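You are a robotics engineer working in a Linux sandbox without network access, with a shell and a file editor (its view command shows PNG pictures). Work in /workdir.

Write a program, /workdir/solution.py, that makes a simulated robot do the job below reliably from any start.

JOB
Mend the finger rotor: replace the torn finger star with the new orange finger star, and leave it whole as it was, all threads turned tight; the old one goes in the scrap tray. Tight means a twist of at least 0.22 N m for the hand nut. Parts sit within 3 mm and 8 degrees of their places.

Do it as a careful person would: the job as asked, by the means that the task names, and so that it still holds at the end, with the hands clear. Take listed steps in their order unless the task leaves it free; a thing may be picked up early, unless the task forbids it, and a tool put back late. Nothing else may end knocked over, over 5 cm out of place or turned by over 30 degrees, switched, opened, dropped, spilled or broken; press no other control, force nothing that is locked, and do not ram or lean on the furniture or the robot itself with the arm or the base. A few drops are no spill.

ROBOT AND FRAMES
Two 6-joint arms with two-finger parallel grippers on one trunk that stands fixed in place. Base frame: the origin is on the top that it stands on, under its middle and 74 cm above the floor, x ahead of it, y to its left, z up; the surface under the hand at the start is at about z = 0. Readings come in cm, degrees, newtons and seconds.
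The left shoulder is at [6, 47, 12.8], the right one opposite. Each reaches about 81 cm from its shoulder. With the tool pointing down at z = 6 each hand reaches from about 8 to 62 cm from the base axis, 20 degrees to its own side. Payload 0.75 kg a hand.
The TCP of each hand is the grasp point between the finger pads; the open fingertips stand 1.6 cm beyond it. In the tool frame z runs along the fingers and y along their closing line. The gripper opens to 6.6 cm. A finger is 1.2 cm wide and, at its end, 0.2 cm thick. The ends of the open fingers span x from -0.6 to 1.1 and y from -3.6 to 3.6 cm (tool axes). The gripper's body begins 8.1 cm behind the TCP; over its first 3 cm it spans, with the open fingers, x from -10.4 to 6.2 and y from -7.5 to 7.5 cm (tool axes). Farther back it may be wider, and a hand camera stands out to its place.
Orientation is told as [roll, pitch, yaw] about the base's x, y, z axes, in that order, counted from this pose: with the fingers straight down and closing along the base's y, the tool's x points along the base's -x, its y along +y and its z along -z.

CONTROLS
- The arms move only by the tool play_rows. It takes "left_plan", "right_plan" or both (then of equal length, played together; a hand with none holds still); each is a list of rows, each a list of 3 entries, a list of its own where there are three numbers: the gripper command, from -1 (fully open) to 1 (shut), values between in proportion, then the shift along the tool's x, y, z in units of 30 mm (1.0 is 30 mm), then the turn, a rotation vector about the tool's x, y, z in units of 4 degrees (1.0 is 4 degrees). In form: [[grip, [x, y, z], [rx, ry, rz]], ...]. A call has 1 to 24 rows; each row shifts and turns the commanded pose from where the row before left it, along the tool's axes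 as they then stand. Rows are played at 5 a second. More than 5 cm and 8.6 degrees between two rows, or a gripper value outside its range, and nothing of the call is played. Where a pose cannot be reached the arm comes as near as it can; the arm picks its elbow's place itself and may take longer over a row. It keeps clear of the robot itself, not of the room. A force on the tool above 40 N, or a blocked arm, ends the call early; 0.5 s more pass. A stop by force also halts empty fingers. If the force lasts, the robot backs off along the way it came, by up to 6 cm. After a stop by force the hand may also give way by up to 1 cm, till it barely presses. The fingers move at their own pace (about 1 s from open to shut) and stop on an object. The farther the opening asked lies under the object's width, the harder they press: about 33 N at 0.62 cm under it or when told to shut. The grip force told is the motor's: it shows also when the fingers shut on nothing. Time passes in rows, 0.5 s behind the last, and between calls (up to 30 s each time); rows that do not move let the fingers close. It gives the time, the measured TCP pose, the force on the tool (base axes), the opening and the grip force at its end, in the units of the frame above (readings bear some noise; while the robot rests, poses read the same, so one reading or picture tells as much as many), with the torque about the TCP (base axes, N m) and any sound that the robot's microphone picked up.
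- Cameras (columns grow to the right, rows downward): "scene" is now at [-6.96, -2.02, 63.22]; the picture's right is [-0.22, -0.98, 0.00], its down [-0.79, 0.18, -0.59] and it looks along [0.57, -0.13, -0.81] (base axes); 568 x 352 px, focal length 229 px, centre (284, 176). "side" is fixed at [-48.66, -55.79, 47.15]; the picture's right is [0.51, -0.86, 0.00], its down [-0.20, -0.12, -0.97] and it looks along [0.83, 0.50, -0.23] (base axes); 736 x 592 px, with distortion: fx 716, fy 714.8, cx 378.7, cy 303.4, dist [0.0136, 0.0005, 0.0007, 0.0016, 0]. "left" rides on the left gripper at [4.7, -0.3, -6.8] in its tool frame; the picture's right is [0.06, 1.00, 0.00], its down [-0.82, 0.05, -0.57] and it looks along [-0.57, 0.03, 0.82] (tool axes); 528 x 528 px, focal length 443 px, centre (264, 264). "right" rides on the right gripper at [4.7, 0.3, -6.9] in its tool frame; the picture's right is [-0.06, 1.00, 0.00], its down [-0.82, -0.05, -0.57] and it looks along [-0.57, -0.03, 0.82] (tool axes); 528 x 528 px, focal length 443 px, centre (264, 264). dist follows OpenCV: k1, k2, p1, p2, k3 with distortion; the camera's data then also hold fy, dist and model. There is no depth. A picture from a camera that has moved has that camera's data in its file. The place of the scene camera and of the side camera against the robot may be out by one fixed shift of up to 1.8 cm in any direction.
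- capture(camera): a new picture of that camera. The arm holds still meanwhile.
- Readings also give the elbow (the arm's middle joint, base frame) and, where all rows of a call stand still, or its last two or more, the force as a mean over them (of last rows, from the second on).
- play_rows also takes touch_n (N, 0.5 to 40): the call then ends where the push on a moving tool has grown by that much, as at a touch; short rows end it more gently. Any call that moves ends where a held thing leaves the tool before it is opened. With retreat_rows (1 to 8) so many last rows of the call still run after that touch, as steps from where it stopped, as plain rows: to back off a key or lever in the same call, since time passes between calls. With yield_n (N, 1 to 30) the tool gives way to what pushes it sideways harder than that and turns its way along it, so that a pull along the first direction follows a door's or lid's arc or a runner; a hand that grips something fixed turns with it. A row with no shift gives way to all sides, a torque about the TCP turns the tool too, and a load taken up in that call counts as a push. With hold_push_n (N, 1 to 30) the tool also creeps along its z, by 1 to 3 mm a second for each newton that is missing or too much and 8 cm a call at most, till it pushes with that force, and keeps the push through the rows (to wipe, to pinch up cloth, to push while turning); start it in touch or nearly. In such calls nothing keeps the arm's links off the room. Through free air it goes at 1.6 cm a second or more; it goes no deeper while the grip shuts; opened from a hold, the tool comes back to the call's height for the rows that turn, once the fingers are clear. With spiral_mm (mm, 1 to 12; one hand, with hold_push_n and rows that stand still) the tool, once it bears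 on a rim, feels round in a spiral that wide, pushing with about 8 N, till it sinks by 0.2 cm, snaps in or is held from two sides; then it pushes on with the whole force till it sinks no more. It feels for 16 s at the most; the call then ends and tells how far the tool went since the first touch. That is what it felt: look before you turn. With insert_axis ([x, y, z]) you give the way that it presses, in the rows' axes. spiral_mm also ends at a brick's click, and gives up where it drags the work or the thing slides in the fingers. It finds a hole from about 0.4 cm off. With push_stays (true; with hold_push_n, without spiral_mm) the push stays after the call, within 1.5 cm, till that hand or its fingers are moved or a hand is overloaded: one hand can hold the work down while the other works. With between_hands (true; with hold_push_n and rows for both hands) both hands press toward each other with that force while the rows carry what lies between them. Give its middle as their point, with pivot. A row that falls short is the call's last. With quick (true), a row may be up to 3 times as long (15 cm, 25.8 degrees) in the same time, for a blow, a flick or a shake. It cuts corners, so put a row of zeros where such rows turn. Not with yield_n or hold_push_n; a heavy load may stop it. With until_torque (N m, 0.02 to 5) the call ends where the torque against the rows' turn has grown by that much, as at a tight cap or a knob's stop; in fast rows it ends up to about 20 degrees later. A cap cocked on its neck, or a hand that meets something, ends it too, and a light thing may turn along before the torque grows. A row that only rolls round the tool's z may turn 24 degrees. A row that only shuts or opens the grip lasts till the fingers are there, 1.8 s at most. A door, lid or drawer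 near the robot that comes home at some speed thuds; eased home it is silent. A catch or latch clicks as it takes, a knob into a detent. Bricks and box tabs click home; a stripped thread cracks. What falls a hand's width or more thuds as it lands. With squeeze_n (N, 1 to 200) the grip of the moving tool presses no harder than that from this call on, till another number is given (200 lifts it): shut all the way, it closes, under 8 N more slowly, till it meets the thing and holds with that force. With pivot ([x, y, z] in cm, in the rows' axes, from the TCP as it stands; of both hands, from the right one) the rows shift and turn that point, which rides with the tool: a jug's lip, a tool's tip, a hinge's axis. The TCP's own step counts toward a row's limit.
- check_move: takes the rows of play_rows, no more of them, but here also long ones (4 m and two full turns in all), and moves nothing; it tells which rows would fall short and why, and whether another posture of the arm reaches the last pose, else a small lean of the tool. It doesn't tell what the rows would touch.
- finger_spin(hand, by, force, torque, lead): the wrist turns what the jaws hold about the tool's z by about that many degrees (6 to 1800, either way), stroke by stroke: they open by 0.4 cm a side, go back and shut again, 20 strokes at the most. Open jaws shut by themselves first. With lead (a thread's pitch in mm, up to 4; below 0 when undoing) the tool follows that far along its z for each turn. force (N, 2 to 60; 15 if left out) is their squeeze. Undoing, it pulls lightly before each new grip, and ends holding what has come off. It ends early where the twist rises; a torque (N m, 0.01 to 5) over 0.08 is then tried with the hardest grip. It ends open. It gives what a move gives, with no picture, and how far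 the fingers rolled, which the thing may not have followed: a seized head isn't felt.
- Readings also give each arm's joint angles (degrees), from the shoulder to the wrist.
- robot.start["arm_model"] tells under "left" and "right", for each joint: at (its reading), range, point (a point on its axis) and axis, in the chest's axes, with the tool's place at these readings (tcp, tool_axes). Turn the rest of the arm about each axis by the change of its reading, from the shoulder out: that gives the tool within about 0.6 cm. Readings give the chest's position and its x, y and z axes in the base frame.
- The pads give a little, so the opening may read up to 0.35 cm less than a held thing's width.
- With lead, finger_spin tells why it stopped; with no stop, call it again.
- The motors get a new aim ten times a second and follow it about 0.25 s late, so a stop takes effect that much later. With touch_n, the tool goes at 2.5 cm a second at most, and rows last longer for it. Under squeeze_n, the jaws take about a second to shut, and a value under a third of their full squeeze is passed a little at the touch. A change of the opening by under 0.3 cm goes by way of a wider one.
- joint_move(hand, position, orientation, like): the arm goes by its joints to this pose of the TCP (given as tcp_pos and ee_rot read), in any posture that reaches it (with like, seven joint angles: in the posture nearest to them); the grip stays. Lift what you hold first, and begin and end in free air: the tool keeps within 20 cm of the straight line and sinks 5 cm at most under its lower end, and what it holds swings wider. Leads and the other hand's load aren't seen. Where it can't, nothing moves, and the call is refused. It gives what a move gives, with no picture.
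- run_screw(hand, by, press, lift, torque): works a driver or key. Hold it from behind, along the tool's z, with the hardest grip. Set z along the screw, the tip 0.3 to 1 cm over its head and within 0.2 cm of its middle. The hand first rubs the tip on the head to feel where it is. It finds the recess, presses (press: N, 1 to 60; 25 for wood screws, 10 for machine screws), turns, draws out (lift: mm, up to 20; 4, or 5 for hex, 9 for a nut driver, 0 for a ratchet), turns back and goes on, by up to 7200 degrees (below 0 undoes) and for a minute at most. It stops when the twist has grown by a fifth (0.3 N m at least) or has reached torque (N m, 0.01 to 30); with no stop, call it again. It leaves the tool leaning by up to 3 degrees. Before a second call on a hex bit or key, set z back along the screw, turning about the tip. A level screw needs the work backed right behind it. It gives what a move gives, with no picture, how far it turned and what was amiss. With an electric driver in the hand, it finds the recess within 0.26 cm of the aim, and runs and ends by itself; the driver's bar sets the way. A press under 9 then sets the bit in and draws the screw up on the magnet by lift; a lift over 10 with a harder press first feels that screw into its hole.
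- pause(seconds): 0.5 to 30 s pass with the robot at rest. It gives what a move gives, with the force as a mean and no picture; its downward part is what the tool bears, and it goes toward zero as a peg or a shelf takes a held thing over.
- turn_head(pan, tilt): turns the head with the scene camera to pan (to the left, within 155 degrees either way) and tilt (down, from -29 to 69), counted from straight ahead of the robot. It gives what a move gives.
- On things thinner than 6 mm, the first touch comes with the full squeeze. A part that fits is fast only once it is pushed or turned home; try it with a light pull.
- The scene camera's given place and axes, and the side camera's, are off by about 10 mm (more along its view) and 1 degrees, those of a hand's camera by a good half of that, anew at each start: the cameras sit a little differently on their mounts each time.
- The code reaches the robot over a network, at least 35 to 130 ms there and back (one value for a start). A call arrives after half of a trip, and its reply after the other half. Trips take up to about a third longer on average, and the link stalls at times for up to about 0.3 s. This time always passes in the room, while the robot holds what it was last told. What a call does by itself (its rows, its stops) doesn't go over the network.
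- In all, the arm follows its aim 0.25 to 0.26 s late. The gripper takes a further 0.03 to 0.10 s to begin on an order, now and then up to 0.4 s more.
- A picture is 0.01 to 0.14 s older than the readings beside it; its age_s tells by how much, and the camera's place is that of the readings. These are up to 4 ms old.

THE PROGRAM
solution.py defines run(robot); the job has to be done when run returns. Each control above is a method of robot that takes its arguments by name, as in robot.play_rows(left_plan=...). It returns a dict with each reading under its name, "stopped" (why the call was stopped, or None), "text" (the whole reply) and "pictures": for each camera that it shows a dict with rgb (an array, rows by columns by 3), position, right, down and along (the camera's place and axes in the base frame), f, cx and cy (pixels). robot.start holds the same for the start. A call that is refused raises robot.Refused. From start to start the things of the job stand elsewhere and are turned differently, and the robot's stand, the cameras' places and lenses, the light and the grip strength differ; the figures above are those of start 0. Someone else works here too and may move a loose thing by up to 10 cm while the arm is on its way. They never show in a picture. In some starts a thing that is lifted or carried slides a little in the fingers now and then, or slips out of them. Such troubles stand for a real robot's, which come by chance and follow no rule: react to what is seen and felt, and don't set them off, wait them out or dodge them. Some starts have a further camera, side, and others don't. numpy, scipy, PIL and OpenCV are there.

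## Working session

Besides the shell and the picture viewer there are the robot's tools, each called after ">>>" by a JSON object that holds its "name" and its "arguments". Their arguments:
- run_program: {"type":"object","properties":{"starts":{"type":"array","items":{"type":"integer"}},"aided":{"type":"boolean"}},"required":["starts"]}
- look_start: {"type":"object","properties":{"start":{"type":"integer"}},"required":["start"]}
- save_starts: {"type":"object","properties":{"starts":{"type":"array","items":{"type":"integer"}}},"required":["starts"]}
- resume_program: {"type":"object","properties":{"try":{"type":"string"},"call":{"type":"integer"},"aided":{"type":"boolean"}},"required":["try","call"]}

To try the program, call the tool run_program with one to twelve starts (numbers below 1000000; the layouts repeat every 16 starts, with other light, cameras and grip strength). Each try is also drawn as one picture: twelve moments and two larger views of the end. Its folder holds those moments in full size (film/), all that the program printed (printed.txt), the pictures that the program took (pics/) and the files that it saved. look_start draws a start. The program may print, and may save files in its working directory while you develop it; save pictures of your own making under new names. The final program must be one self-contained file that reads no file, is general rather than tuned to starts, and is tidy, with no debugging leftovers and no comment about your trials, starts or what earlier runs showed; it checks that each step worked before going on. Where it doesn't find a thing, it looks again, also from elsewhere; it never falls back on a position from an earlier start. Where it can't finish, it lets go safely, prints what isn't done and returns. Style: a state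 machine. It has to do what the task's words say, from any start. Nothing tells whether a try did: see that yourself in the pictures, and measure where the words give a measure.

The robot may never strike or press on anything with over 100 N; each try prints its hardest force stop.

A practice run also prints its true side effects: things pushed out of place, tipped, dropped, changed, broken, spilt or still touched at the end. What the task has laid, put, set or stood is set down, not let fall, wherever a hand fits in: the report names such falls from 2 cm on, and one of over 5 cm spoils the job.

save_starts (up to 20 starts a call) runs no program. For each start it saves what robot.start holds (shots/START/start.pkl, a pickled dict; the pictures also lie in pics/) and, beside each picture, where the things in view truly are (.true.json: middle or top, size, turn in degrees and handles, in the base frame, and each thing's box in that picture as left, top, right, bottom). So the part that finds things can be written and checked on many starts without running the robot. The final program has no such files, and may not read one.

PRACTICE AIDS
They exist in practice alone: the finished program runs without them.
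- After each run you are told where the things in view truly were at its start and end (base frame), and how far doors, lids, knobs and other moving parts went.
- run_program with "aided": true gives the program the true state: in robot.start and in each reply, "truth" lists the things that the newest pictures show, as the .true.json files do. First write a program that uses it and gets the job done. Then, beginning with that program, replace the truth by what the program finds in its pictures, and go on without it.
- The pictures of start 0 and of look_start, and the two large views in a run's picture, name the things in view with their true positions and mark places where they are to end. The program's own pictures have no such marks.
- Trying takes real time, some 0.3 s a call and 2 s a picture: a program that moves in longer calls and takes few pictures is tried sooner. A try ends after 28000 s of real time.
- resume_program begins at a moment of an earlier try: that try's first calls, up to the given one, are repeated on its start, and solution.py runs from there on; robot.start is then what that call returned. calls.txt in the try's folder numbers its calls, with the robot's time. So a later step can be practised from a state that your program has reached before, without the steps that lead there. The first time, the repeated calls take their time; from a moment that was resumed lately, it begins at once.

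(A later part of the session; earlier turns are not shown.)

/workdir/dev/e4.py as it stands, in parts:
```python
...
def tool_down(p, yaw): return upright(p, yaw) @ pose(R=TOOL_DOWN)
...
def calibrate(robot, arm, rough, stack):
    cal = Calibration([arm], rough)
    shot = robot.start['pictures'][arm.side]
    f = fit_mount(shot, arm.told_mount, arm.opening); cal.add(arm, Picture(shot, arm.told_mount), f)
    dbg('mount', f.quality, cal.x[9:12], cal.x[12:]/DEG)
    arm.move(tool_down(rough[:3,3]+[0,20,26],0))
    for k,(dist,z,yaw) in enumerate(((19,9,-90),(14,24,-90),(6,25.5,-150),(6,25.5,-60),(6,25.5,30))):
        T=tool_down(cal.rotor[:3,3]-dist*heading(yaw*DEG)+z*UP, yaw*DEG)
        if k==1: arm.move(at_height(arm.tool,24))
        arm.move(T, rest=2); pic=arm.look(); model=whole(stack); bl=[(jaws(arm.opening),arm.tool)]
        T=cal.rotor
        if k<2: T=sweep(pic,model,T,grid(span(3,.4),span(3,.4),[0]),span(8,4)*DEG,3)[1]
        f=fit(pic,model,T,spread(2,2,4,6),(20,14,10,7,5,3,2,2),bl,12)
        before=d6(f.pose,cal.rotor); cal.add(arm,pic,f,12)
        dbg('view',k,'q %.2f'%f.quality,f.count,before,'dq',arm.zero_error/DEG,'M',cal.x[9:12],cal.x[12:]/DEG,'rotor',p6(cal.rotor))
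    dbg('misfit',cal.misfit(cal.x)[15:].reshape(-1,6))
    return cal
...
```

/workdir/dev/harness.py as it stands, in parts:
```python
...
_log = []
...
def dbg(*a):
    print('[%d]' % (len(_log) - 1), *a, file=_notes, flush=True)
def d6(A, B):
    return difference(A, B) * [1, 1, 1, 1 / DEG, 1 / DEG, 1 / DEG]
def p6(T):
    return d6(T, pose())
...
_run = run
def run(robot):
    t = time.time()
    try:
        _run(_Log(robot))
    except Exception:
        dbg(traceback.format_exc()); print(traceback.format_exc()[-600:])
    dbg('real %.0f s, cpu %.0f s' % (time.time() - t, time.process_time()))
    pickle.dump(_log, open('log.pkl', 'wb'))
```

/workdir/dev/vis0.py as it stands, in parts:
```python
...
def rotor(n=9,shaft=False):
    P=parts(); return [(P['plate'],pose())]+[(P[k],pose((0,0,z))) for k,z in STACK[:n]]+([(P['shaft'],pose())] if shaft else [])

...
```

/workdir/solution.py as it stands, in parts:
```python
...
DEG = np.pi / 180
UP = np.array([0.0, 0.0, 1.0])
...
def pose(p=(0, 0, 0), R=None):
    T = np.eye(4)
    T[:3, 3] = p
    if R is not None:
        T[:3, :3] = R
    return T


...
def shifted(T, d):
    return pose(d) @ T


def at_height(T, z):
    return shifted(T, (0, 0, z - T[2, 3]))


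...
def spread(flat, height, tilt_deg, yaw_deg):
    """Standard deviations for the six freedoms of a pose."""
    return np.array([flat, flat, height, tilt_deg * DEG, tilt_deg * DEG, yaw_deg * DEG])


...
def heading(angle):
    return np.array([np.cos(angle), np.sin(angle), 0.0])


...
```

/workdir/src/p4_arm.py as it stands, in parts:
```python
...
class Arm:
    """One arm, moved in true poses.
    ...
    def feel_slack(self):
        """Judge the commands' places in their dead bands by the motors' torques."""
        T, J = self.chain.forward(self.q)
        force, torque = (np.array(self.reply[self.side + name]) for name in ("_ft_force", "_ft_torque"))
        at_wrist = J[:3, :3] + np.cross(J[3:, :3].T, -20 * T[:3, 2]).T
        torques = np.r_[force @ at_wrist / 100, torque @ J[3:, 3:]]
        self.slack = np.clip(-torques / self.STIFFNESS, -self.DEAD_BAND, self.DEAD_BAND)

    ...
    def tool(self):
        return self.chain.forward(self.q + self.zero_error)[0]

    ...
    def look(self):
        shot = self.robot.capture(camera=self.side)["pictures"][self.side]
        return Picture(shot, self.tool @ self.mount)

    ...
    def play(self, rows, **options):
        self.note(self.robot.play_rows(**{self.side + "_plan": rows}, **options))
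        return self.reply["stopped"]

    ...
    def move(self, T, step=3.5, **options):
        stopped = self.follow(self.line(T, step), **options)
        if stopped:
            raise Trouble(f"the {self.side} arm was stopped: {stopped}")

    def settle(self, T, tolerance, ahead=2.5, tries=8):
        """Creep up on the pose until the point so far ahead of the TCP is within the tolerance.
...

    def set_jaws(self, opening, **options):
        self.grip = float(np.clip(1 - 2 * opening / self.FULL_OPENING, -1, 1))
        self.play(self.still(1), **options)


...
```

>>> {"name": "run_program", "arguments": {"starts": [0,1,3,12], "aided": true}}

```text
start 0: the program ran to its end; ended at 106 s after 63 calls; force stops 0; side effects: none; picture: runs/005_start0/film.png
truly, at the start (base frame, cm): orange finger star middle [23.5, 5.0, 4.2], turned -90.0 degrees; spacer middle [23.5, 5.0, 6.2], turned -90.0 degrees; green finger star middle [23.5, 5.0, 8.2], turned -90.0 degrees; spacer middle [23.5, 5.0, 10.2], turned -90.0 degrees; orange finger star middle [32.9, -9.0, 1.2], turned -157.0 degrees; spacer middle [23.5, 5.0, 14.2], turned -90.0 degrees; green finger star middle [23.5, 5.0, 16.2], turned -90.0 degrees; pressure ring middle [23.5, 5.0, 17.9], turned -90.0 degrees; hand nut middle [23.5, 5.0, 19.5], turned -90.0 degrees; torn finger star middle [23.5, 5.0, 12.2], turned -90.0 degrees; rotor scrap top [29.0, -35.0, 0.4], turned -90.0 degrees; scrap tray middle [29.0, -35.0, 1.8], turned -90.0 degrees; leaflet middle [60.2, -30.1, 13.3], turned -98.0 degrees
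truly, at the end (base frame, cm): orange finger star middle [23.5, 5.0, 4.2], turned -90.0 degrees; spacer middle [23.5, 5.0, 6.2], turned -90.0 degrees; green finger star middle [23.5, 5.0, 8.2], turned -90.0 degrees; spacer middle [23.5, 5.0, 10.2], turned -90.0 degrees; orange finger star middle [32.9, -9.0, 1.2], turned -157.0 degrees; spacer middle [23.5, 5.0, 14.2], turned -90.0 degrees; green finger star middle [23.5, 5.0, 16.2], turned -90.0 degrees; pressure ring middle [23.5, 5.0, 17.9], turned -90.0 degrees; hand nut middle [23.5, 5.0, 19.6], turned 60.0 degrees; torn finger star middle [23.5, 5.0, 12.2], turned -90.0 degrees; rotor scrap top [29.0, -35.0, 0.4], turned -90.0 degrees; scrap tray middle [29.0, -35.0, 1.8], turned -90.0 degrees; leaflet middle [60.2, -30.1, 13.3], turned -98.0 degrees

start 1: the program ran to its end; ended at 168 s after 70 calls; force stops 0; side effects: rotor nut is still touched; picture: runs/005_start1/film.png
truly, at the start (base frame, cm): orange finger star middle [23.5, 5.0, 4.2], turned -90.0 degrees; spacer middle [23.5, 5.0, 6.2], turned -90.0 degrees; green finger star middle [23.5, 5.0, 8.2], turned -90.0 degrees; spacer middle [23.5, 5.0, 10.2], turned -90.0 degrees; orange finger star middle [22.6, -9.3, 1.2], turned 58.0 degrees; spacer middle [23.5, 5.0, 14.2], turned -90.0 degrees; green finger star middle [23.5, 5.0, 16.2], turned -90.0 degrees; pressure ring middle [23.5, 5.0, 17.9], turned -90.0 degrees; hand nut middle [23.5, 5.0, 19.5], turned -90.0 degrees; torn finger star middle [23.5, 5.0, 12.2], turned -90.0 degrees; rotor scrap top [29.0, -35.0, 0.4], turned -90.0 degrees; scrap tray middle [29.0, -35.0, 1.8], turned -90.0 degrees; leaflet middle [55.2, -23.3, 13.3], turned -78.0 degrees
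truly, at the end (base frame, cm): orange finger star middle [23.5, 5.0, 4.2], turned -90.0 degrees; spacer middle [23.5, 5.0, 6.2], turned -90.0 degrees; green finger star middle [23.5, 5.0, 8.2], turned -90.0 degrees; spacer middle [23.5, 5.0, 10.2], turned -90.0 degrees; orange finger star middle [22.6, -9.3, 1.2], turned 58.0 degrees; spacer middle [23.5, 5.0, 14.2], turned -90.0 degrees; green finger star middle [23.5, 5.0, 16.2], turned -90.0 degrees; pressure ring middle [23.5, 5.0, 17.9], turned -90.0 degrees; hand nut middle [23.5, 5.0, 19.8], turned 121.0 degrees; torn finger star middle [23.5, 5.0, 12.2], turned -90.0 degrees; rotor scrap top [29.0, -35.0, 0.4], turned -90.0 degrees; scrap tray middle [29.0, -35.0, 1.8], turned -90.0 degrees; leaflet middle [55.2, -23.3, 13.3], turned -78.0 degrees

start 3: the program ran to its end; ended at 18 s after 10 calls; force stops 0; side effects: none; picture: runs/005_start3/film.png
truly, at the start (base frame, cm): orange finger star middle [23.5, 0.0, 4.2], turned -90.0 degrees; spacer middle [23.5, 0.0, 6.2], turned -90.0 degrees; green finger star middle [23.5, 0.0, 8.2], turned -90.0 degrees; spacer middle [23.5, 0.0, 10.2], turned -90.0 degrees; orange finger star middle [35.0, -6.8, 1.2], turned 69.0 degrees; spacer middle [23.5, 0.0, 14.2], turned -90.0 degrees; green finger star middle [23.5, 0.0, 16.2], turned -90.0 degrees; pressure ring middle [23.5, 0.0, 17.9], turned -90.0 degrees; hand nut middle [23.5, 0.0, 19.5], turned -90.0 degrees; torn finger star middle [23.5, 0.0, 12.2], turned -90.0 degrees; rotor scrap top [29.0, -40.0, 0.4], turned -90.0 degrees; scrap tray middle [29.0, -40.0, 1.8], turned -90.0 degrees; leaflet middle [63.1, -33.2, 13.3], turned -89.0 degrees
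truly, at the end (base frame, cm): orange finger star middle [23.5, 0.0, 4.2], turned -90.0 degrees; spacer middle [23.5, 0.0, 6.2], turned -90.0 degrees; green finger star middle [23.5, 0.0, 8.2], turned -90.0 degrees; spacer middle [23.5, 0.0, 10.2], turned -90.0 degrees; orange finger star middle [35.0, -6.8, 1.2], turned 69.0 degrees; spacer middle [23.5, 0.0, 14.2], turned -90.0 degrees; green finger star middle [23.5, 0.0, 16.2], turned -90.0 degrees; pressure ring middle [23.5, 0.0, 17.9], turned -90.0 degrees; hand nut middle [23.5, 0.0, 19.5], turned -90.0 degrees; torn finger star middle [23.5, 0.0, 12.2], turned -90.0 degrees; rotor scrap top [29.0, -40.0, 0.4], turned -90.0 degrees; scrap tray middle [29.0, -40.0, 1.8], turned -90.0 degrees; leaflet middle [63.1, -33.2, 13.3], turned -89.0 degrees
36, in calibrate
    arm.move(T, rest=2); pic=arm.look(); model=whole(stack); bl=[(jaws(arm.opening),arm.tool)]
    ~~~~~~~~^^^^^^^^^^^
  File "solution.py", line 656, in move
    stopped = self.follow(self.line(T, step), **options)
                          ~~~~~~~~~^^^^^^^^^
  File "solution.py", line 643, in line
    here, goal = self.tool, self.joints_for(T)
                            ~~~~~~~~~~~~~~~^^^
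  File "solution.py", line 598, in joints_for
    raise Trouble(f"the {self.side} arm cannot reach {np.round(T[:3, 3], 1)}")
<run_path>.Trouble: the left arm cannot reach [17.6 -3.3 25.5]

start 12: the program ran to its end; ended at 234 s after 73 calls; force stops 0; side effects: rotor nut is still touched; picture: runs/005_start12/film.png
truly, at the start (base frame, cm): orange finger star middle [23.5, 5.0, 4.2], turned -90.0 degrees; spacer middle [23.5, 5.0, 6.2], turned -90.0 degrees; green finger star middle [23.5, 5.0, 8.2], turned -90.0 degrees; spacer middle [23.5, 5.0, 10.2], turned -90.0 degrees; orange finger star middle [35.6, -7.5, 1.2], turned -180.0 degrees; spacer middle [23.5, 5.0, 14.2], turned -90.0 degrees; green finger star middle [23.5, 5.0, 16.2], turned -90.0 degrees; pressure ring middle [23.5, 5.0, 17.9], turned -90.0 degrees; hand nut middle [23.5, 5.0, 19.5], turned -90.0 degrees; torn finger star middle [23.5, 5.0, 12.2], turned -90.0 degrees; rotor scrap top [29.0, -35.0, 0.4], turned -90.0 degrees; leaflet middle [55.1, -22.3, 13.3], turned -91.0 degrees; scrap tray middle [29.0, -35.0, 1.8], turned -90.0 degrees
truly, at the end (base frame, cm): orange finger star middle [23.5, 5.0, 4.2], turned -90.0 degrees; spacer middle [23.5, 5.0, 6.2], turned -90.0 degrees; green finger star middle [23.5, 5.0, 8.2], turned -90.0 degrees; spacer middle [23.5, 5.0, 10.2], turned -90.0 degrees; orange finger star middle [35.6, -7.5, 1.2], turned -180.0 degrees; spacer middle [23.5, 5.0, 14.2], turned -90.0 degrees; green finger star middle [23.5, 5.0, 16.2], turned -90.0 degrees; pressure ring middle [23.5, 5.0, 17.9], turned -90.0 degrees; hand nut middle [23.5, 5.0, 19.6], turned 145.0 degrees; torn finger star middle [23.5, 5.0, 12.2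], turned -90.0 degrees; rotor scrap top [29.0, -35.0, 0.4], turned -90.0 degrees; leaflet middle [55.1, -22.3, 13.3], turned -91.0 degrees; scrap tray middle [29.0, -35.0, 1.8], turned -90.0 degrees
```

```bash
cd /workdir && cut -c1-420 runs/005_start0/notes.txt
```

```text
[0] mount 0.9523809523809523 [0.16 0.17 0.44] [-0.92  0.7  -0.68]
[1]    . play_rows l 9  t 2.9 [23.51, 24.92, 25.81] [-0.1, 0.9, 0.1] F [-3.5, 5.4, -4.0] T [0.2, 0.16, 0.0] w 6.6 0.1  
[2]    . play_rows l 15  t 6.5 [23.31, 23.91, 8.95] [-0.3, 0.2, -90.4] F [0.9, -0.3, 4.3] T [0.2, 0.13, 0.04] w 6.6 0.0  
[3] view 0 q 0.84 208 [-0.39 -0.51  0.46 -1.65 -0.56 -1.1 ] dq [-0.09  0.26 -0.39 -0.23  0.89  1.36] M [0.22 0.21 0.35] [-0.05  0.47 -0.72] rotor [23.5   5.    0.    0.    0.    0.13]
[4]    . play_rows l 6  t 8.6 [23.41, 24.03, 23.86] [-0.2, -0.2, -91.0] F [1.3, 0.2, -5.3] T [-0.15, -0.2, 0.02] w 6.6 0.2  
[5]    . play_rows l 4  t 9.9 [23.56, 18.78, 23.8] [0.1, -0.8, -91.3] F [-4.1, 7.5, -3.1] T [0.27, 0.09, -0.01] w 6.6 0.1  
[6] view 1 q 0.85 694 [-0.01  0.1   0.05  0.06 -0.1  -0.01] dq [-0.02  0.02 -0.01 -0.28  0.37  1.47] M [0.29 0.25 0.35] [ 0.19  0.1  -0.7 ] rotor [23.4   5.05  0.    0.    0.   -0.08]
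[7]    . play_rows l 11  t 13.1 [28.48, 7.75, 25.36] [0.1, -0.3, -151.9] F [-6.9, 11.7, -8.1] T [-0.17, -0.15, 0.07] w 6.6 0.0  
[8] view 2 q 0.78 570 [-0.14 -0.    0.03 -0.19  0.33 -0.14] dq [-0.01 -0.03  0.05 -0.42  0.11  1.67] M [0.33 0.28 0.34] [ 0.39 -0.14 -0.74] rotor [23.49  5.05  0.    0.    0.   -0.06]
[9]    . play_rows l 15  t 17.1 [20.33, 9.93, 25.54] [-0.7, 0.2, -62.0] F [5.2, -10.9, 6.4] T [0.26, 0.03, -0.01] w 6.6 0.1  
[10] view 3 q 0.87 656 [ 0.02  0.02 -0.01  0.06  0.05  0.04] dq [-0.   -0.02  0.04 -0.44  0.08  1.75] M [0.33 0.27 0.34] [ 0.39 -0.17 -0.75] rotor [23.53  5.04  0.    0.    0.    0.02]
[11]    . play_rows l 15  t 21.2 [18.09, 1.97, 25.44] [0.0, 0.3, 28.4] F [-3.8, 14.2, -7.6] T [-0.25, -0.01, -0.05] w 6.6 0.2  
[12] view 4 q 0.86 633 [ 0.02  0.01 -0.04 -0.16  0.13 -0.02] dq [ 0.   -0.    0.02 -0.49  0.11  1.81] M [0.33 0.27 0.34] [ 0.37 -0.17 -0.76] rotor [23.56  5.07  0.    0.    0.    0.08]
[12] misfit [[ 1.07  0.53 -0.26  0.83  0.1   0.33]
 [-0.41 -0.9  -0.59 -0.44  0.34 -0.18]
 [ 0.5  -0.43  0.42  0.3  -0.76  0.26]
 [-0.82  0.03  0.28 -0.14  0.08 -0.35]
 [ 0.18 -0.25 -0.2   0.43 -0.01  0.28]
 [ 0.92  1.13 -0.57 -1.09  0.53 -0.06]]
[13]    . play_rows l 6  t 23.4 [23.4, 4.87, 24.06] [-0.6, 0.7, -2.1] F [4.2, -12.0, 4.3] T [0.02, 0.0, -0.01] w 6.6 0.1  
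[14]    . play_rows l 2  t 24.4 [23.5, 4.99, 24.16] [-0.3, 0.5, -2.0] F [1.4, -3.6, -3.2] T [-0.1, 0.04, 0.03] w 6.6 0.0  
[15]    . play_rows l 2  t 25.4 [23.42, 4.83, 24.21] [-0.7, 0.7, -2.1] F [2.6, -7.8, -0.4] T [0.28, 0.05, 0.0] w 6.6 0.0  
[16]    . play_rows l 2  t 26.3 [23.45, 4.99, 24.33] [-0.5, 0.5, -2.0] F [0.0, 0.3, -3.5] T [-0.3, -0.04, -0.02] w 6.6 0.1  
[17]    . play_rows l 2  t 27.3 [23.48, 4.94, 24.0] [-0.5, 0.5, -2.0] F [6.0, -13.9, 6.6] T [0.19, 0.18, -0.01] w 6.6 0.1  
[18]    . play_rows l 2  t 28.3 [23.44, 5.01, 24.23] [-0.4, 0.5, -2.0] F [-0.1, 0.3, -6.0] T [-0.26, -0.01, -0.02] w 6.6 0.0  
[19]    . play_rows l 2  t 29.2 [23.51, 4.94, 24.41] [-0.8, 0.3, -2.0] F [1.7, -1.5, -2.4] T [0.21, 0.12, -0.01] w 6.6 0.1  
[20]    . play_rows l 2  t 30.3 [23.36, 4.83, 23.74] [-0.6, 0.4, -2.1] F [2.1, -6.1, -0.4] T [-0.13, 0.0, -0.06] w 6.6 0.0  
[21]    . play_rows l 2  t 31.3 [23.26, 4.99, 24.11] [-0.4, 0.5, -2.1] F [-0.7, 0.5, -4.8] T [-0.29, -0.07, 0.07] w 6.6 0.1  
[21] settle False 9 [-0.19  0.06 -0.06 -0.08  0.12 -0.21]
[22]    . play_rows l 2  t 32.2 [23.55, 4.98, 24.28] [-0.4, 0.1, -1.7] F [-4.2, 10.6, -4.5] T [-0.08, -0.06, -0.01] w 6.6 0.0  
[23]    . play_rows l 2  t 33.2 [23.43, 4.85, 24.03] [-0.4, 0.2, -1.6] F [1.6, -1.5, 4.7] T [0.26, 0.02, -0.01] w 6.6 0.1  
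[23] settle True 2 [-0.02  0.02 -0.07 -0.09 -0.18  0.29]
[24]    . play_rows l 2  t 34.2 [23.74, 5.13, 23.7] [-0.4, 0.6, -2.0] F [6.5, -15.2, 4.7] T [0.28, 0.03, 0.04] w 6.6 0.0  
[25]    . play_rows l 2  t 35.1 [23.82, 5.28, 23.94] [-0.1, 0.3, -2.0] F [0.2, 0.1, -5.8] T [-0.27, -0.07, 0.0] w 6.6 0.1  
[26]    . play_rows l 2  t 36.1 [23.83, 5.13, 23.96] [-0.6, 0.2, -2.0] F [6.4, -13.3, 5.7] T [0.26, 0.06, -0.01] w 6.6 0.1  
[27]    . play_rows l 2  t 37.0 [23.75, 5.19, 23.66] [-0.4, 0.5, -2.0] F [6.4, -14.1, 5.6] T [0.26, 0.04, -0.01] w 6.6 0.0  
[28]    . play_rows l 2  t 38.0 [23.72, 5.18, 23.79] [-0.4, 0.6, -2.0] F [-0.7, -1.0, -4.1] T [-0.06, -0.11, 0.03] w 6.6 0.0  
[28] settle True 5 [-0.03 -0.02 -0.04 -0.07  0.22 -0.11]
[29]    . play_rows l 2  t 39.0 [23.13, 4.83, 23.99] [-0.4, 0.2, -1.6] F [-4.8, 11.5, -5.8] T [-0.15, 0.02, 0.0] w 6.6 0.0  
[29] settle True 1 [ 0.03  0.02 -0.03 -0.1  -0.19  0.29]
[30]    . play_rows l 2  t 39.9 [22.87, 4.82, 23.52] [-0.2, 0.5, -2.0] F [6.7, -14.5, 5.6] T [0.25, 0.01, 0.03] w 6.6 0.1  
[31]    . play_rows l 2  t 40.9 [22.78, 4.9, 23.9] [-0.1, 0.5, -2.1] F [0.1, 0.3, -4.7] T [-0.2, -0.16, 0.05] w 6.6 0.1  
[32]    . play_rows l 2  t 41.9 [22.79, 4.89, 23.94] [-0.2, 0.5, -2.2] F [1.7, -5.9, 0.2] T [-0.1, 0.03, 0.0] w 6.6 0.0  
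[33]    . play_rows l 2  t 42.8 [22.8, 4.86, 23.8] [-0.2, 0.5, -2.2] F [4.6, -12.9, 5.6] T [0.21, 0.17, 0.0] w 6.6 0.1  
[34]    . play_rows l 2  t 43.8 [22.9, 4.92, 23.67] [0.0, -0.1, -2.2] F [4.6, -13.2, 5.5] T [0.21, 0.13, 0.0] w 6.6 0.1  
[35]    . play_rows l 2  t 44.7 [22.91, 4.92, 23.6] [-0.2, 0.3, -2.2] F [5.1, -13.9, 5.9] T [0.27, 0.05, 0.02] w 6.6 0.1  
[36]    . play_rows l 2  t 45.7 [22.77, 4.89, 23.61] [-0.3, 0.8, -1.9] F [1.4, -3.5, -2.3] T [-0.07, -0.11, -0.06] w 6.6 0.0  
[37]    . play_rows l 2  t 46.6 [22.81, 4.93, 23.66] [-0.3, 0.8, -1.7] F [-1.1, 1.8, -6.4] T [-0.21, -0.05, -0.02] w 6.6 0.0  
[38]    . play_rows l 2  t 47.6 [22.89, 4.82, 23.77] [-0.6, 0.5, -1.4] F [1.1, -3.8, -1.5] T [0.24, 0.17, -0.02] w 6.6 0.0  
[38] settle False 9 [ 0.05 -0.09  0.07 -0.29  0.12  0.48]
[39]    . play_rows l 2  t 48.6 [23.26, 4.82, 23.85] [-0.2, 0.3, -1.9] F [-6.0, 12.2, -6.7] T [-0.26, -0.07, 0.01] w 6.6 0.1  
[39] settle True 1 [ 0.02 -0.01 -0.08  0.11 -0.09 -0.01]
[40] local 0.8938053097345132 [ 0.03  0.01  0.   -0.01 -0.   -0.01]
[41]    . play_rows l 10  t 51.4 [23.56, 5.02, 23.31] [-0.4, -0.1, -61.8] F [2.9, -8.1, 0.4] T [-0.18, -0.02, 0.04] w 6.6 0.0  
[42]    . play_rows l 2  t 52.4 [23.54, 5.01, 23.35] [-0.5, -0.2, -61.9] F [1.5, -2.9, -3.7] T [-0.22, -0.16, 0.0] w 6.6 0.0  
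[43]    . play_rows l 2  t 53.3 [23.34, 5.04, 23.66] [-1.0, 0.0, -62.0] F [0.7, -2.2, -2.5] T [0.01, -0.09, 0.0] w 6.6 0.1  
[44]    . play_rows l 2  t 54.4 [23.39, 5.02, 23.68] [-1.0, -0.2, -62.0] F [3.7, -10.2, 4.3] T [0.25, 0.17, 0.03] w 6.6 0.1  
[45]    . play_rows l 2  t 55.4 [23.51, 4.96, 23.16] [-0.6, -0.3, -62.0] F [5.7, -13.6, 6.2] T [0.2, 0.14, -0.02] w 6.6 0.0  
[46]    . play_rows l 2  t 56.3 [23.29, 4.92, 23.25] [-0.6, -0.2, -62.1] F [0.2, -2.3, -3.9] T [-0.17, -0.11, 0.01] w 6.6 0.0  
[47]    . play_rows l 2  t 57.3 [23.44, 4.99, 23.54] [-0.7, -0.4, -62.0] F [-0.8, 0.6, -5.7] T [-0.2, -0.18, 0.08] w 6.6 0.0  
[48]    . play_rows l 5  t 58.8 [23.4, 4.87, 20.98] [-0.7, -0.2, -61.5] F [6.4, -13.7, 4.0] T [0.2, 0.19, -0.03] w 6.6 0.0  
[49]    . play_rows l 2  t 59.8 [23.4, 4.96, 20.93] [-0.4, -0.1, -61.6] F [5.4, -14.0, 3.6] T [-0.28, -0.06, -0.02] w 6.6 0.1  
[50]    . play_rows l 2  t 60.8 [23.39, 5.07, 20.96] [-0.2, 0.1, -61.6] F [4.4, -8.1, -0.1] T [-0.26, -0.04, -0.03] w 6.6 0.2  
[51]    . play_rows l 2  t 61.7 [23.36, 5.08, 20.98] [0.0, 0.1, -61.6] F [2.1, -4.8, 0.1] T [0.25, 0.04, 0.03] w 6.6 0.0  
[52]    . play_rows l 2  t 62.7 [23.53, 4.93, 21.05] [-0.4, -0.5, -62.1] F [4.8, -12.6, 1.8] T [0.26, 0.03, 0.06] w 6.6 0.0  
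[53]    . play_rows l 2  t 63.7 [23.44, 5.01, 20.97] [-0.6, -0.3, -62.1] F [5.4, -13.3, 2.4] T [-0.05, -0.11, -0.01] w 6.6 0.0  
[53] at nut [-0.    0.04  0.01 -0.23 -0.01 -0.33]
[55]    . play_rows l 1  t 65.4 [23.39, 5.06, 20.97] [-0.8, -0.1, -62.1] F [4.5, -13.6, 2.6] T [0.44, -0.12, 0.03] w 4.09 32.6  
[55] shut [-0.05  0.09  0.01 -0.15  0.26 -0.33]
[57]    . play_rows l 1  t 66.5 [23.42, 5.1, 20.99] [-0.9, -0.1, -62.0] F [1.9, -7.2, -0.5] T [-0.22, -0.19, 0.03] w 5.2 0.0  
[58]    . finger_spin l 0 {'by': -360, 'force': 25, 'lead': -2.0} t 101.4 [23.41, 5.19, 24.8] [-0.3, 0.8, 70.1] F [-2.1, 4.1, -4.4] T [-0.13, -0.16, -0.02] w 6.6 0.1 STOP the force on the tool changed by as much as was asked; the commanded pose is now the measured one ['stopped: the force on the tool changed by as much as was asked; the commanded pose is now the measured one', 'fingers rolled: -150.0', 'strokes: 2']
[58] spun [ -0.04   0.22   3.84  -0.75   0.45 131.93]
[60] [{'name': 'hand nut', 'centre': [23.5, 5.0, 19.6], 'size': [4.2, 4.2, 2.3], 'yaw': 60.0, 'tilt': 0, 'foot_top_z': [18.5, 20.8]}]
[61]    . finger_spin l 0 {'by': -360, 'force': 25, 'lead': -2.0} t 105.4 [23.39, 5.19, 24.84] [-0.4, 0.8, 70.0] F [2.4, -4.2, 1.9] T [0.04, 0.02, -0.01] w 0.0 25.9 STOP the jaws are shut, and hold nothing ['fingers rolled: 0.0', 'strokes: 0', 'stopped: the jaws are shut, and hold nothing']
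[61] spun [ -0.06   0.22   3.88  -0.87   0.44 131.83]
[63] [{'name': 'hand nut', 'centre': [23.5, 5.0, 19.6], 'size': [4.2, 4.2, 2.3], 'yaw': 60.0, 'tilt': 0, 'foot_top_z': [18.5, 20.8]}]
[63] real 134 s, cpu 4 s
```

```bash
cd /workdir && for s in 1 12; do echo == $s; grep -v '  \. play_rows' runs/005_start$s/notes.txt | cut -c1-700; done
```

```text
== 1
[0] mount 1.0 [ 0.1  -0.18 -1.  ] [0.23 0.3  0.15]
[3] view 0 q 0.82 159 [ 0.8  -1.17  0.93 -2.83 -0.46  3.38] dq [ 0.18  0.04  0.06 -1.31  2.23 -0.37] M [ 0.1  -0.17 -1.01] [0.27 0.3  0.15] rotor [23.58  5.06  0.    0.    0.    2.19]
[6] view 1 q 0.83 689 [-0.17  0.05  0.02 -0.1  -0.08  0.07] dq [-0.02  0.03  0.11 -1.34  2.23 -1.92] M [ 0.1  -0.17 -1.01] [0.28 0.25 0.15] rotor [23.16  5.21  0.    0.    0.    0.88]
[8] view 2 q 0.79 587 [-0.23  0.07  0.02  0.08  0.19 -0.04] dq [-0.06 -0.04  0.21 -1.21  2.02 -2.44] M [ 0.1  -0.13 -1.02] [0.53 0.27 0.17] rotor [23.01  5.23  0.    0.    0.    0.35]
[10] view 3 q 0.88 666 [ 0.02  0.01 -0.03  0.02  0.08  0.05] dq [-0.06 -0.    0.16 -1.25  2.01 -2.37] M [ 0.11 -0.13 -1.02] [0.53 0.25 0.17] rotor [23.06  5.22  0.    0.    0.    0.43]
[12] view 4 q 0.88 654 [ 0.    0.01 -0.   -0.14  0.11 -0.09] dq [-0.07  0.06  0.1  -1.29  2.04 -2.35] M [ 0.11 -0.14 -1.03] [0.5  0.25 0.16] rotor [23.1   5.23  0.    0.    0.    0.45]
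[12] misfit [[ 1.27  0.28 -0.31  0.62  0.15  0.06]
 [ 0.01 -1.09 -0.08 -1.18  0.62  0.  ]
 [ 0.59 -0.63 -0.27 -0.32 -0.75  0.15]
 [-0.93  0.47  0.04  0.23 -0.33 -0.14]
 [ 0.43 -0.25 -0.68  0.04  0.12  0.53]
 [ 0.53  0.93 -0.   -0.94  0.47 -0.52]]
[16] settle True 4 [-0.02  0.03  0.04  0.11 -0.25  0.12]
[23] settle True 7 [-0.01 -0.03  0.08  0.39  0.18 -0.27]
[28] settle True 5 [-0.    0.03  0.06 -0.21  0.26  0.2 ]
[37] settle False 9 [-0.07 -0.02  0.02  0.1  -0.08  0.11]
[46] settle False 9 [ 0.09  0.    0.01 -0.4  -0.22  0.48]
[47] settle True 1 [-0.03  0.03 -0.12 -0.01  0.13  0.1 ]
[48] local 0.910394265232975 [ 0.04  0.06 -0.02  0.02  0.15  0.  ]
[60] at nut [-0.1  -0.06  0.07 -0.2   0.39 -0.33]
[62] shut [ 0.02 -0.09  0.04 -0.37  0.28 -0.23]
[65]    . finger_spin l 0 {'by': -360, 'force': 25, 'lead': -2.0} t 113.4 [22.94, 4.36, 21.18] [-1.9, -1.8, -59.1] F [-1.6, 5.5, -3.6] T [-0.22, -0.1, 0.02] w 6.2 0.1  ['fingers rolled: -360.0', 'strokes: 4']
[65] spun [-0.01 -0.06  0.14 -0.03  0.2  -1.81]
[67] [{'name': 'hand nut', 'centre': [23.5, 5.0, 19.7], 'size': [4.2, 4.2, 2.3], 'yaw': -91.0, 'tilt': 0, 'foot_top_z': [18.6, 20.9]}]
[68]    . finger_spin l 0 {'by': -360, 'force': 25, 'lead': -2.0} t 168.0 [22.95, 4.31, 20.64] [1.8, 1.5, 107.6] F [0.2, -3.9, 2.0] T [0.29, -0.26, -0.02] w 3.98 23.5 STOP the arm has no room for the strokes ['fingers rolled: -214.0', 'strokes: 6', 'stopped: the arm has no room for the strokes']
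[68] spun [ -0.    -0.11  -0.4    1.61  -0.68 164.87]
[70] [{'name': 'hand nut', 'centre': [23.5, 5.0, 19.8], 'size': [4.2, 4.2, 2.3], 'yaw': 121.0, 'tilt': 0, 'foot_top_z': [18.7, 21.0]}]
[70] real 229 s, cpu 4 s
== 12
[0] mount 1.0 [-0.94  0.11 -0.2 ] [ 0.01 -0.67  0.27]
[3] view 0 q 0.86 210 [-0.49 -0.21  0.28 -0.9   1.6  -0.41] dq [ 0.29  0.07 -0.15 -1.38  0.04  0.51] M [-1.03  0.13 -0.16] [0.16 0.03 0.33] rotor [23.5   5.02  0.    0.    0.   -0.51]
[6] view 1 q 0.85 698 [-0.03  0.09 -0.01  0.11 -0.04  0.05] dq [-0.01  0.01 -0.03 -1.28 -0.1  -0.12] M [-1.04  0.13 -0.16] [0.17 0.06 0.33] rotor [23.49  5.14  0.    0.    0.   -0.77]
[8] view 2 q 0.82 601 [ 0.14  0.19 -0.02 -0.01  0.14 -0.05] dq [ 0.05 -0.31  0.38 -1.33 -0.28  0.91] M [-1.03  0.14 -0.17] [0.23 0.02 0.33] rotor [23.67  5.29  0.    0.    0.    0.13]
[10] view 3 q 0.89 655 [ 0.15 -0.01 -0.04  0.06 -0.2  -0.01] dq [ 0.06 -0.31  0.37 -1.26 -0.38  1.08] M [-1.02  0.16 -0.18] [ 0.38 -0.04  0.33] rotor [23.7   5.23  0.    0.    0.    0.25]
[12] view 4 q 0.86 632 [ 0.03  0.04  0.01  0.   -0.01 -0.02] dq [ 0.05 -0.28  0.35 -1.26 -0.4   1.08] M [-1.02  0.16 -0.18] [ 0.4  -0.05  0.33] rotor [23.72  5.23  0.    0.    0.    0.25]
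[12] misfit [[ 1.09  0.34 -0.48  0.19  0.45 -0.26]
 [ 1.12 -0.69  0.18 -0.69 -0.58 -0.01]
 [-1.37 -0.68 -0.7   0.03 -0.15  0.47]
 [-0.33  0.79  0.31 -0.19 -1.05 -0.16]
 [ 0.62 -0.66 -0.83  0.04 -0.53 -0.11]
 [ 0.29  0.63  0.12 -0.26 -0.01 -0.14]]
[14] settle True 2 [ 0.03  0.03  0.09  0.11  0.14 -0.14]
[23] settle False 9 [ 0.05  0.01  0.15 -0.11 -0.26  0.35]
[30] settle True 7 [-0.03  0.01  0.04 -0.09 -0.36 -0.17]
[39] settle False 9 [-0.03 -0.02  0.01  0.2   0.13 -0.05]
[40] settle True 1 [-0.04 -0.   -0.02 -0.02 -0.27  0.22]
[42] settle True 2 [-0.03  0.01  0.05  0.11  0.23 -0.16]
[43] local 0.8838582677165354 [ 0.02  0.02  0.01 -0.02  0.   -0.06]
[60] at nut [ 0.05 -0.01  0.11 -0.47 -0.29  0.21]
[62] shut [ 0.01 -0.07  0.14 -0.46 -0.51  0.21]
[65]    . finger_spin l 0 {'by': -360, 'force': 25, 'lead': -2.0} t 142.7 [23.39, 5.01, 20.3] [1.4, 1.1, 108.4] F [1.0, -3.1, 2.3] T [0.21, 0.12, -0.03] w 6.59 0.0  ['fingers rolled: -142.0', 'strokes: 4']
[65] spun [  0.01  -0.08  -0.62  -0.62   1.91 169.24]
[67] [{'name': 'hand nut', 'centre': [23.5, 5.0, 19.6], 'size': [4.2, 4.2, 2.3], 'yaw': 50.0, 'tilt': 0, 'foot_top_z': [18.4, 20.7]}]
[68]    . finger_spin l 0 {'by': -360, 'force': 25, 'lead': -2.0} t 203.0 [23.32, 4.72, 21.64] [0.3, -0.1, 89.1] F [-2.1, 6.0, -4.8] T [-0.18, -0.12, -0.01] w 6.59 0.1  ['fingers rolled: -96.0', 'strokes: 3']
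[68] spun [ -0.06  -0.38   0.73  -1.18  -0.67 150.04]
[70] [{'name': 'hand nut', 'centre': [23.5, 5.0, 19.6], 'size': [4.2, 4.2, 2.3], 'yaw': 144.0, 'tilt': 0, 'foot_top_z': [18.5, 20.8]}]
[71]    . finger_spin l 0 {'by': -360, 'force': 25, 'lead': -2.0} t 233.4 [23.41, 4.72, 21.79] [0.6, 0.1, 98.4] F [1.6, -4.7, 3.6] T [0.23, 0.16, -0.07] w 3.97 22.5 STOP the arm has no room for the strokes ['fingers rolled: -3.0', 'strokes: 3', 'stopped: the arm has no room for the strokes']
[71] spun [  0.03  -0.38   0.88  -0.97  -0.13 159.35]
[73] [{'name': 'hand nut', 'centre': [23.5, 5.0, 19.6], 'size': [4.2, 4.2, 2.3], 'yaw': 145.0, 'tilt': 0, 'foot_top_z': [18.5, 20.8]}]
[73] real 280 s, cpu 4 s
```

View /workdir/runs/005_start0/film.png

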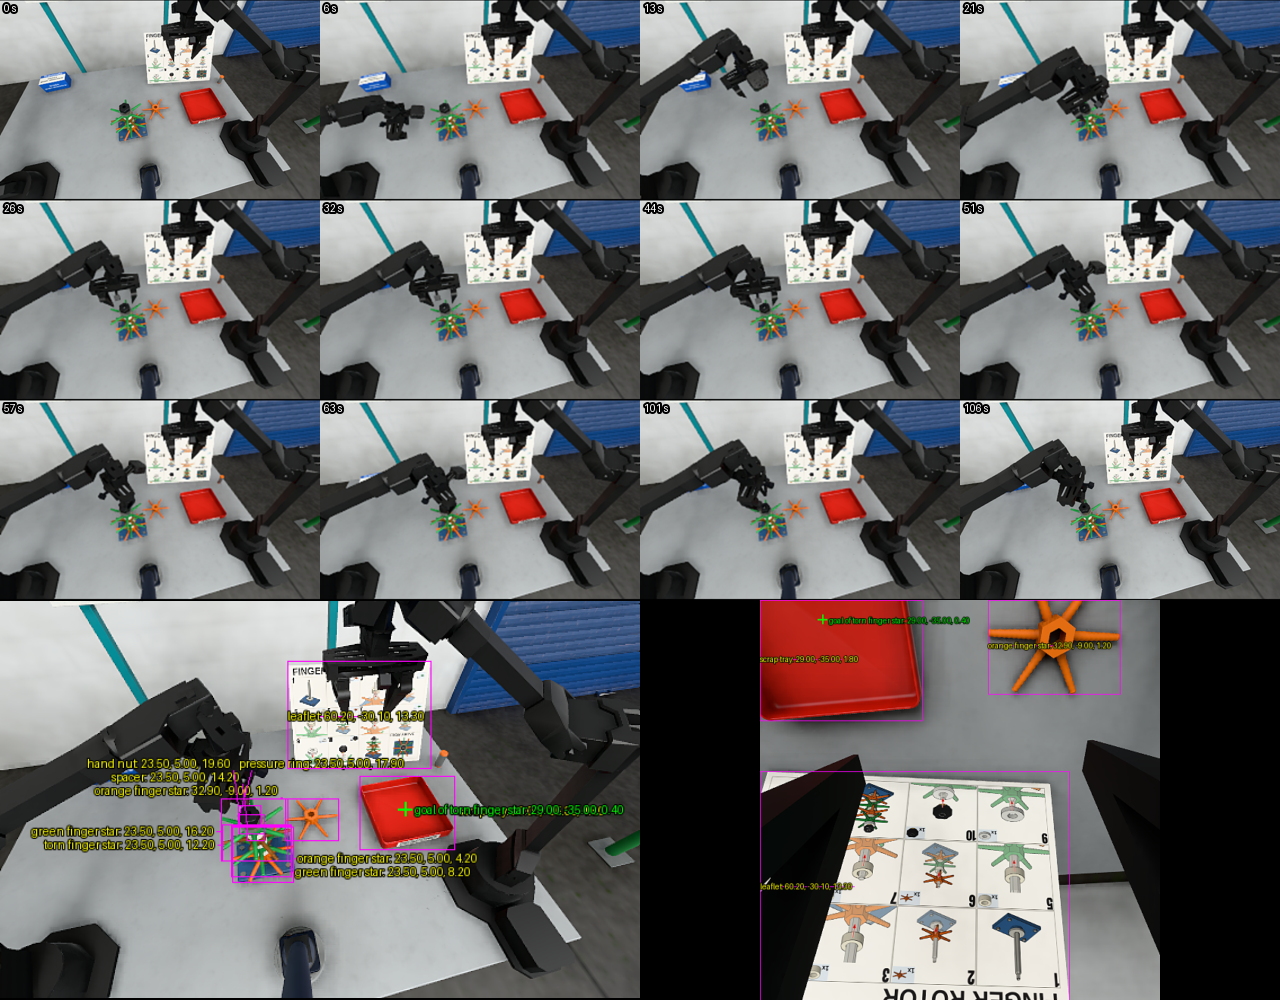

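```bash
cd /workdir && python3 - <<'E'
import re
s=open('src/p4_arm.py').read()
s=s.replace('''    def set_jaws(self''','''    def roll(self, angle, step=24 * DEG, **options):
        """Turn the hand about its own axis, anticlockwise as seen from above."""
        n = int(np.ceil(abs(angle) / step))
        stopped = self.play([[self.grip, [0, 0, 0], [0, 0, -angle / n / (4 * DEG)]]] * n, **options)
        if stopped:
            self.feel_slack()
        return stopped

    def set_jaws(self''')
open('src/p4_arm.py','w').write(s)
s=open('dev/e4.py').read()
s=s[:s.index('def run(robot)')]
s=s.replace("(6,25.5,30))","(4,24.5,30))").replace("(6,25.5,-150)","(6,25,-150)")
open('dev/common.py','w').write(s+'''
def tr(r,name): return [(t['centre'],t['yaw'],t['tilt']) for t in r['truth'] if t['name']==name]
''')
E
cat > dev/e5.py <<'E'
MID = spread(0.08, 0.2, 0.6, 1)
def run(robot):
    L=Arm(robot,'left'); y0=[t for t in robot.start['truth'] if t['name']=='hand nut'][0]['centre'][1]
    stack=['torn star','spacer','green star','pressure ring','hand nut']
    cal=calibrate(robot,L,pose((23.5,y0,0)),stack); rotor=cal.rotor
    T=rotor@tool_down((0,0,18.4+0.95+1.6),-210*DEG)
    L.move(shifted(T,(0,0,3))); L.settle(shifted(T,(0,0,3)),MID); L.move(T,step=1); L.settle(T,MID); dbg('at nut',d6(L.tool,T),L.q/DEG)
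    L.set_jaws(0); dbg('shut',d6(L.tool,T))
    for k in range(8): L.roll(2*DEG)
    L.roll(284*DEG)
    for k in range(16):
        z0=L.tool[2,3]
        L.move(shifted(L.tool,(0,0,.6))); rise=L.tool[2,3]-z0
        L.look(); dbg('stroke',k,'rise %.2f'%rise,d6(L.tool,T),tr(_log[-1][2],'hand nut'))
        if rise>0.35:
            L.move(shifted(L.tool,(0,0,.6))); dbg('rise2',L.tool[2,3]-z0)
            if L.tool[2,3]-z0>0.9: break
        L.move(at_height(L.tool,z0)); L.set_jaws(5.6); L.roll(-300*DEG)
        T=shifted(T,(0,0,.146)); L.settle(T,MID); L.set_jaws(0); L.roll(300*DEG)
    L.move(at_height(L.tool,25),step=1); L.look()
    P=tool_down((35,22,25),0); L.move(P); L.look(); P=at_height(P,0.95+1.6+1); L.move(P); L.move(at_height(P,0.95+1.6-.2),step=.4); L.look(); L.set_jaws(6.6); L.move(at_height(P,10)); L.look()
    for dist,z,yaw in ((14,20,-90),(10,22,-130),(6,25,-60),(0,25,-90)):
        L.move(at_height(L.tool,25)); T=tool_down(cal.rotor[:3,3]-dist*heading(yaw*DEG)+z*UP, yaw*DEG); L.move(at_height(T,25)); L.move(T,rest=2); L.look(); dbg('cam',p6(L.tool@L.mount))
    pickle.dump((L.zero_error,L.mount,cal.rotor),open('cal.pkl','wb'))
E
cat src/p[1-4]*.py dev/common.py dev/e5.py dev/harness.py > solution.py
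```

```text
(no output)
```

>>> {"name": "run_program", "arguments": {"starts": [0,3], "aided": true}}

```text
start 0: the program ran to its end; ended at 171 s after 117 calls; force stops 0; side effects: none; picture: runs/006_start0/film.png
truly, at the start (base frame, cm): orange finger star middle [23.5, 5.0, 4.2], turned -90.0 degrees; spacer middle [23.5, 5.0, 6.2], turned -90.0 degrees; green finger star middle [23.5, 5.0, 8.2], turned -90.0 degrees; spacer middle [23.5, 5.0, 10.2], turned -90.0 degrees; orange finger star middle [32.9, -9.0, 1.2], turned -157.0 degrees; spacer middle [23.5, 5.0, 14.2], turned -90.0 degrees; green finger star middle [23.5, 5.0, 16.2], turned -90.0 degrees; pressure ring middle [23.5, 5.0, 17.9], turned -90.0 degrees; hand nut middle [23.5, 5.0, 19.5], turned -90.0 degrees; torn finger star middle [23.5, 5.0, 12.2], turned -90.0 degrees; rotor scrap top [29.0, -35.0, 0.4], turned -90.0 degrees; scrap tray middle [29.0, -35.0, 1.8], turned -90.0 degrees; leaflet middle [60.2, -30.1, 13.3], turned -98.0 degrees
truly, at the end (base frame, cm): orange finger star middle [23.5, 5.0, 4.2], turned -90.0 degrees; spacer middle [23.5, 5.0, 6.2], turned -90.0 degrees; green finger star middle [23.5, 5.0, 8.2], turned -90.0 degrees; spacer middle [23.5, 5.0, 10.2], turned -90.0 degrees; orange finger star middle [32.9, -9.0, 1.2], turned -157.0 degrees; spacer middle [23.5, 5.0, 14.2], turned -90.0 degrees; green finger star middle [23.5, 5.0, 16.2], turned -90.0 degrees; pressure ring middle [23.5, 5.0, 17.9], turned -90.0 degrees; hand nut middle [35.1, 21.9, 1.2], turned 50.0 degrees; torn finger star middle [23.5, 5.0, 12.2], turned -90.0 degrees; rotor scrap top [29.0, -35.0, 0.4], turned -90.0 degrees; scrap tray middle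 [29.0, -35.0, 1.8], turned -90.0 degrees; leaflet middle [60.2, -30.1, 13.3], turned -98.0 degrees

start 3: the program ran to its end; ended at 173 s after 119 calls; force stops 0; side effects: none; picture: runs/006_start3/film.png
truly, at the start (base frame, cm): orange finger star middle [23.5, 0.0, 4.2], turned -90.0 degrees; spacer middle [23.5, 0.0, 6.2], turned -90.0 degrees; green finger star middle [23.5, 0.0, 8.2], turned -90.0 degrees; spacer middle [23.5, 0.0, 10.2], turned -90.0 degrees; orange finger star middle [35.0, -6.8, 1.2], turned 69.0 degrees; spacer middle [23.5, 0.0, 14.2], turned -90.0 degrees; green finger star middle [23.5, 0.0, 16.2], turned -90.0 degrees; pressure ring middle [23.5, 0.0, 17.9], turned -90.0 degrees; hand nut middle [23.5, 0.0, 19.5], turned -90.0 degrees; torn finger star middle [23.5, 0.0, 12.2], turned -90.0 degrees; rotor scrap top [29.0, -40.0, 0.4], turned -90.0 degrees; scrap tray middle [29.0, -40.0, 1.8], turned -90.0 degrees; leaflet middle [63.1, -33.2, 13.3], turned -89.0 degrees
truly, at the end (base frame, cm): orange finger star middle [23.5, 0.0, 4.2], turned -90.0 degrees; spacer middle [23.5, 0.0, 6.2], turned -90.0 degrees; green finger star middle [23.5, 0.0, 8.2], turned -90.0 degrees; spacer middle [23.5, 0.0, 10.2], turned -90.0 degrees; orange finger star middle [35.0, -6.8, 1.2], turned 69.0 degrees; spacer middle [23.5, 0.0, 14.2], turned -90.0 degrees; green finger star middle [23.5, 0.0, 16.2], turned -90.0 degrees; pressure ring middle [23.5, 0.0, 17.9], turned -90.0 degrees; hand nut middle [35.5, 22.2, 1.2], turned 55.0 degrees; torn finger star middle [23.5, 0.0, 12.2], turned -90.0 degrees; rotor scrap top [29.0, -40.0, 0.4], turned -90.0 degrees; scrap tray middle [29.0, -40.0, 1.8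], turned -90.0 degrees; leaflet middle [63.1, -33.2, 13.3], turned -89.0 degrees
```

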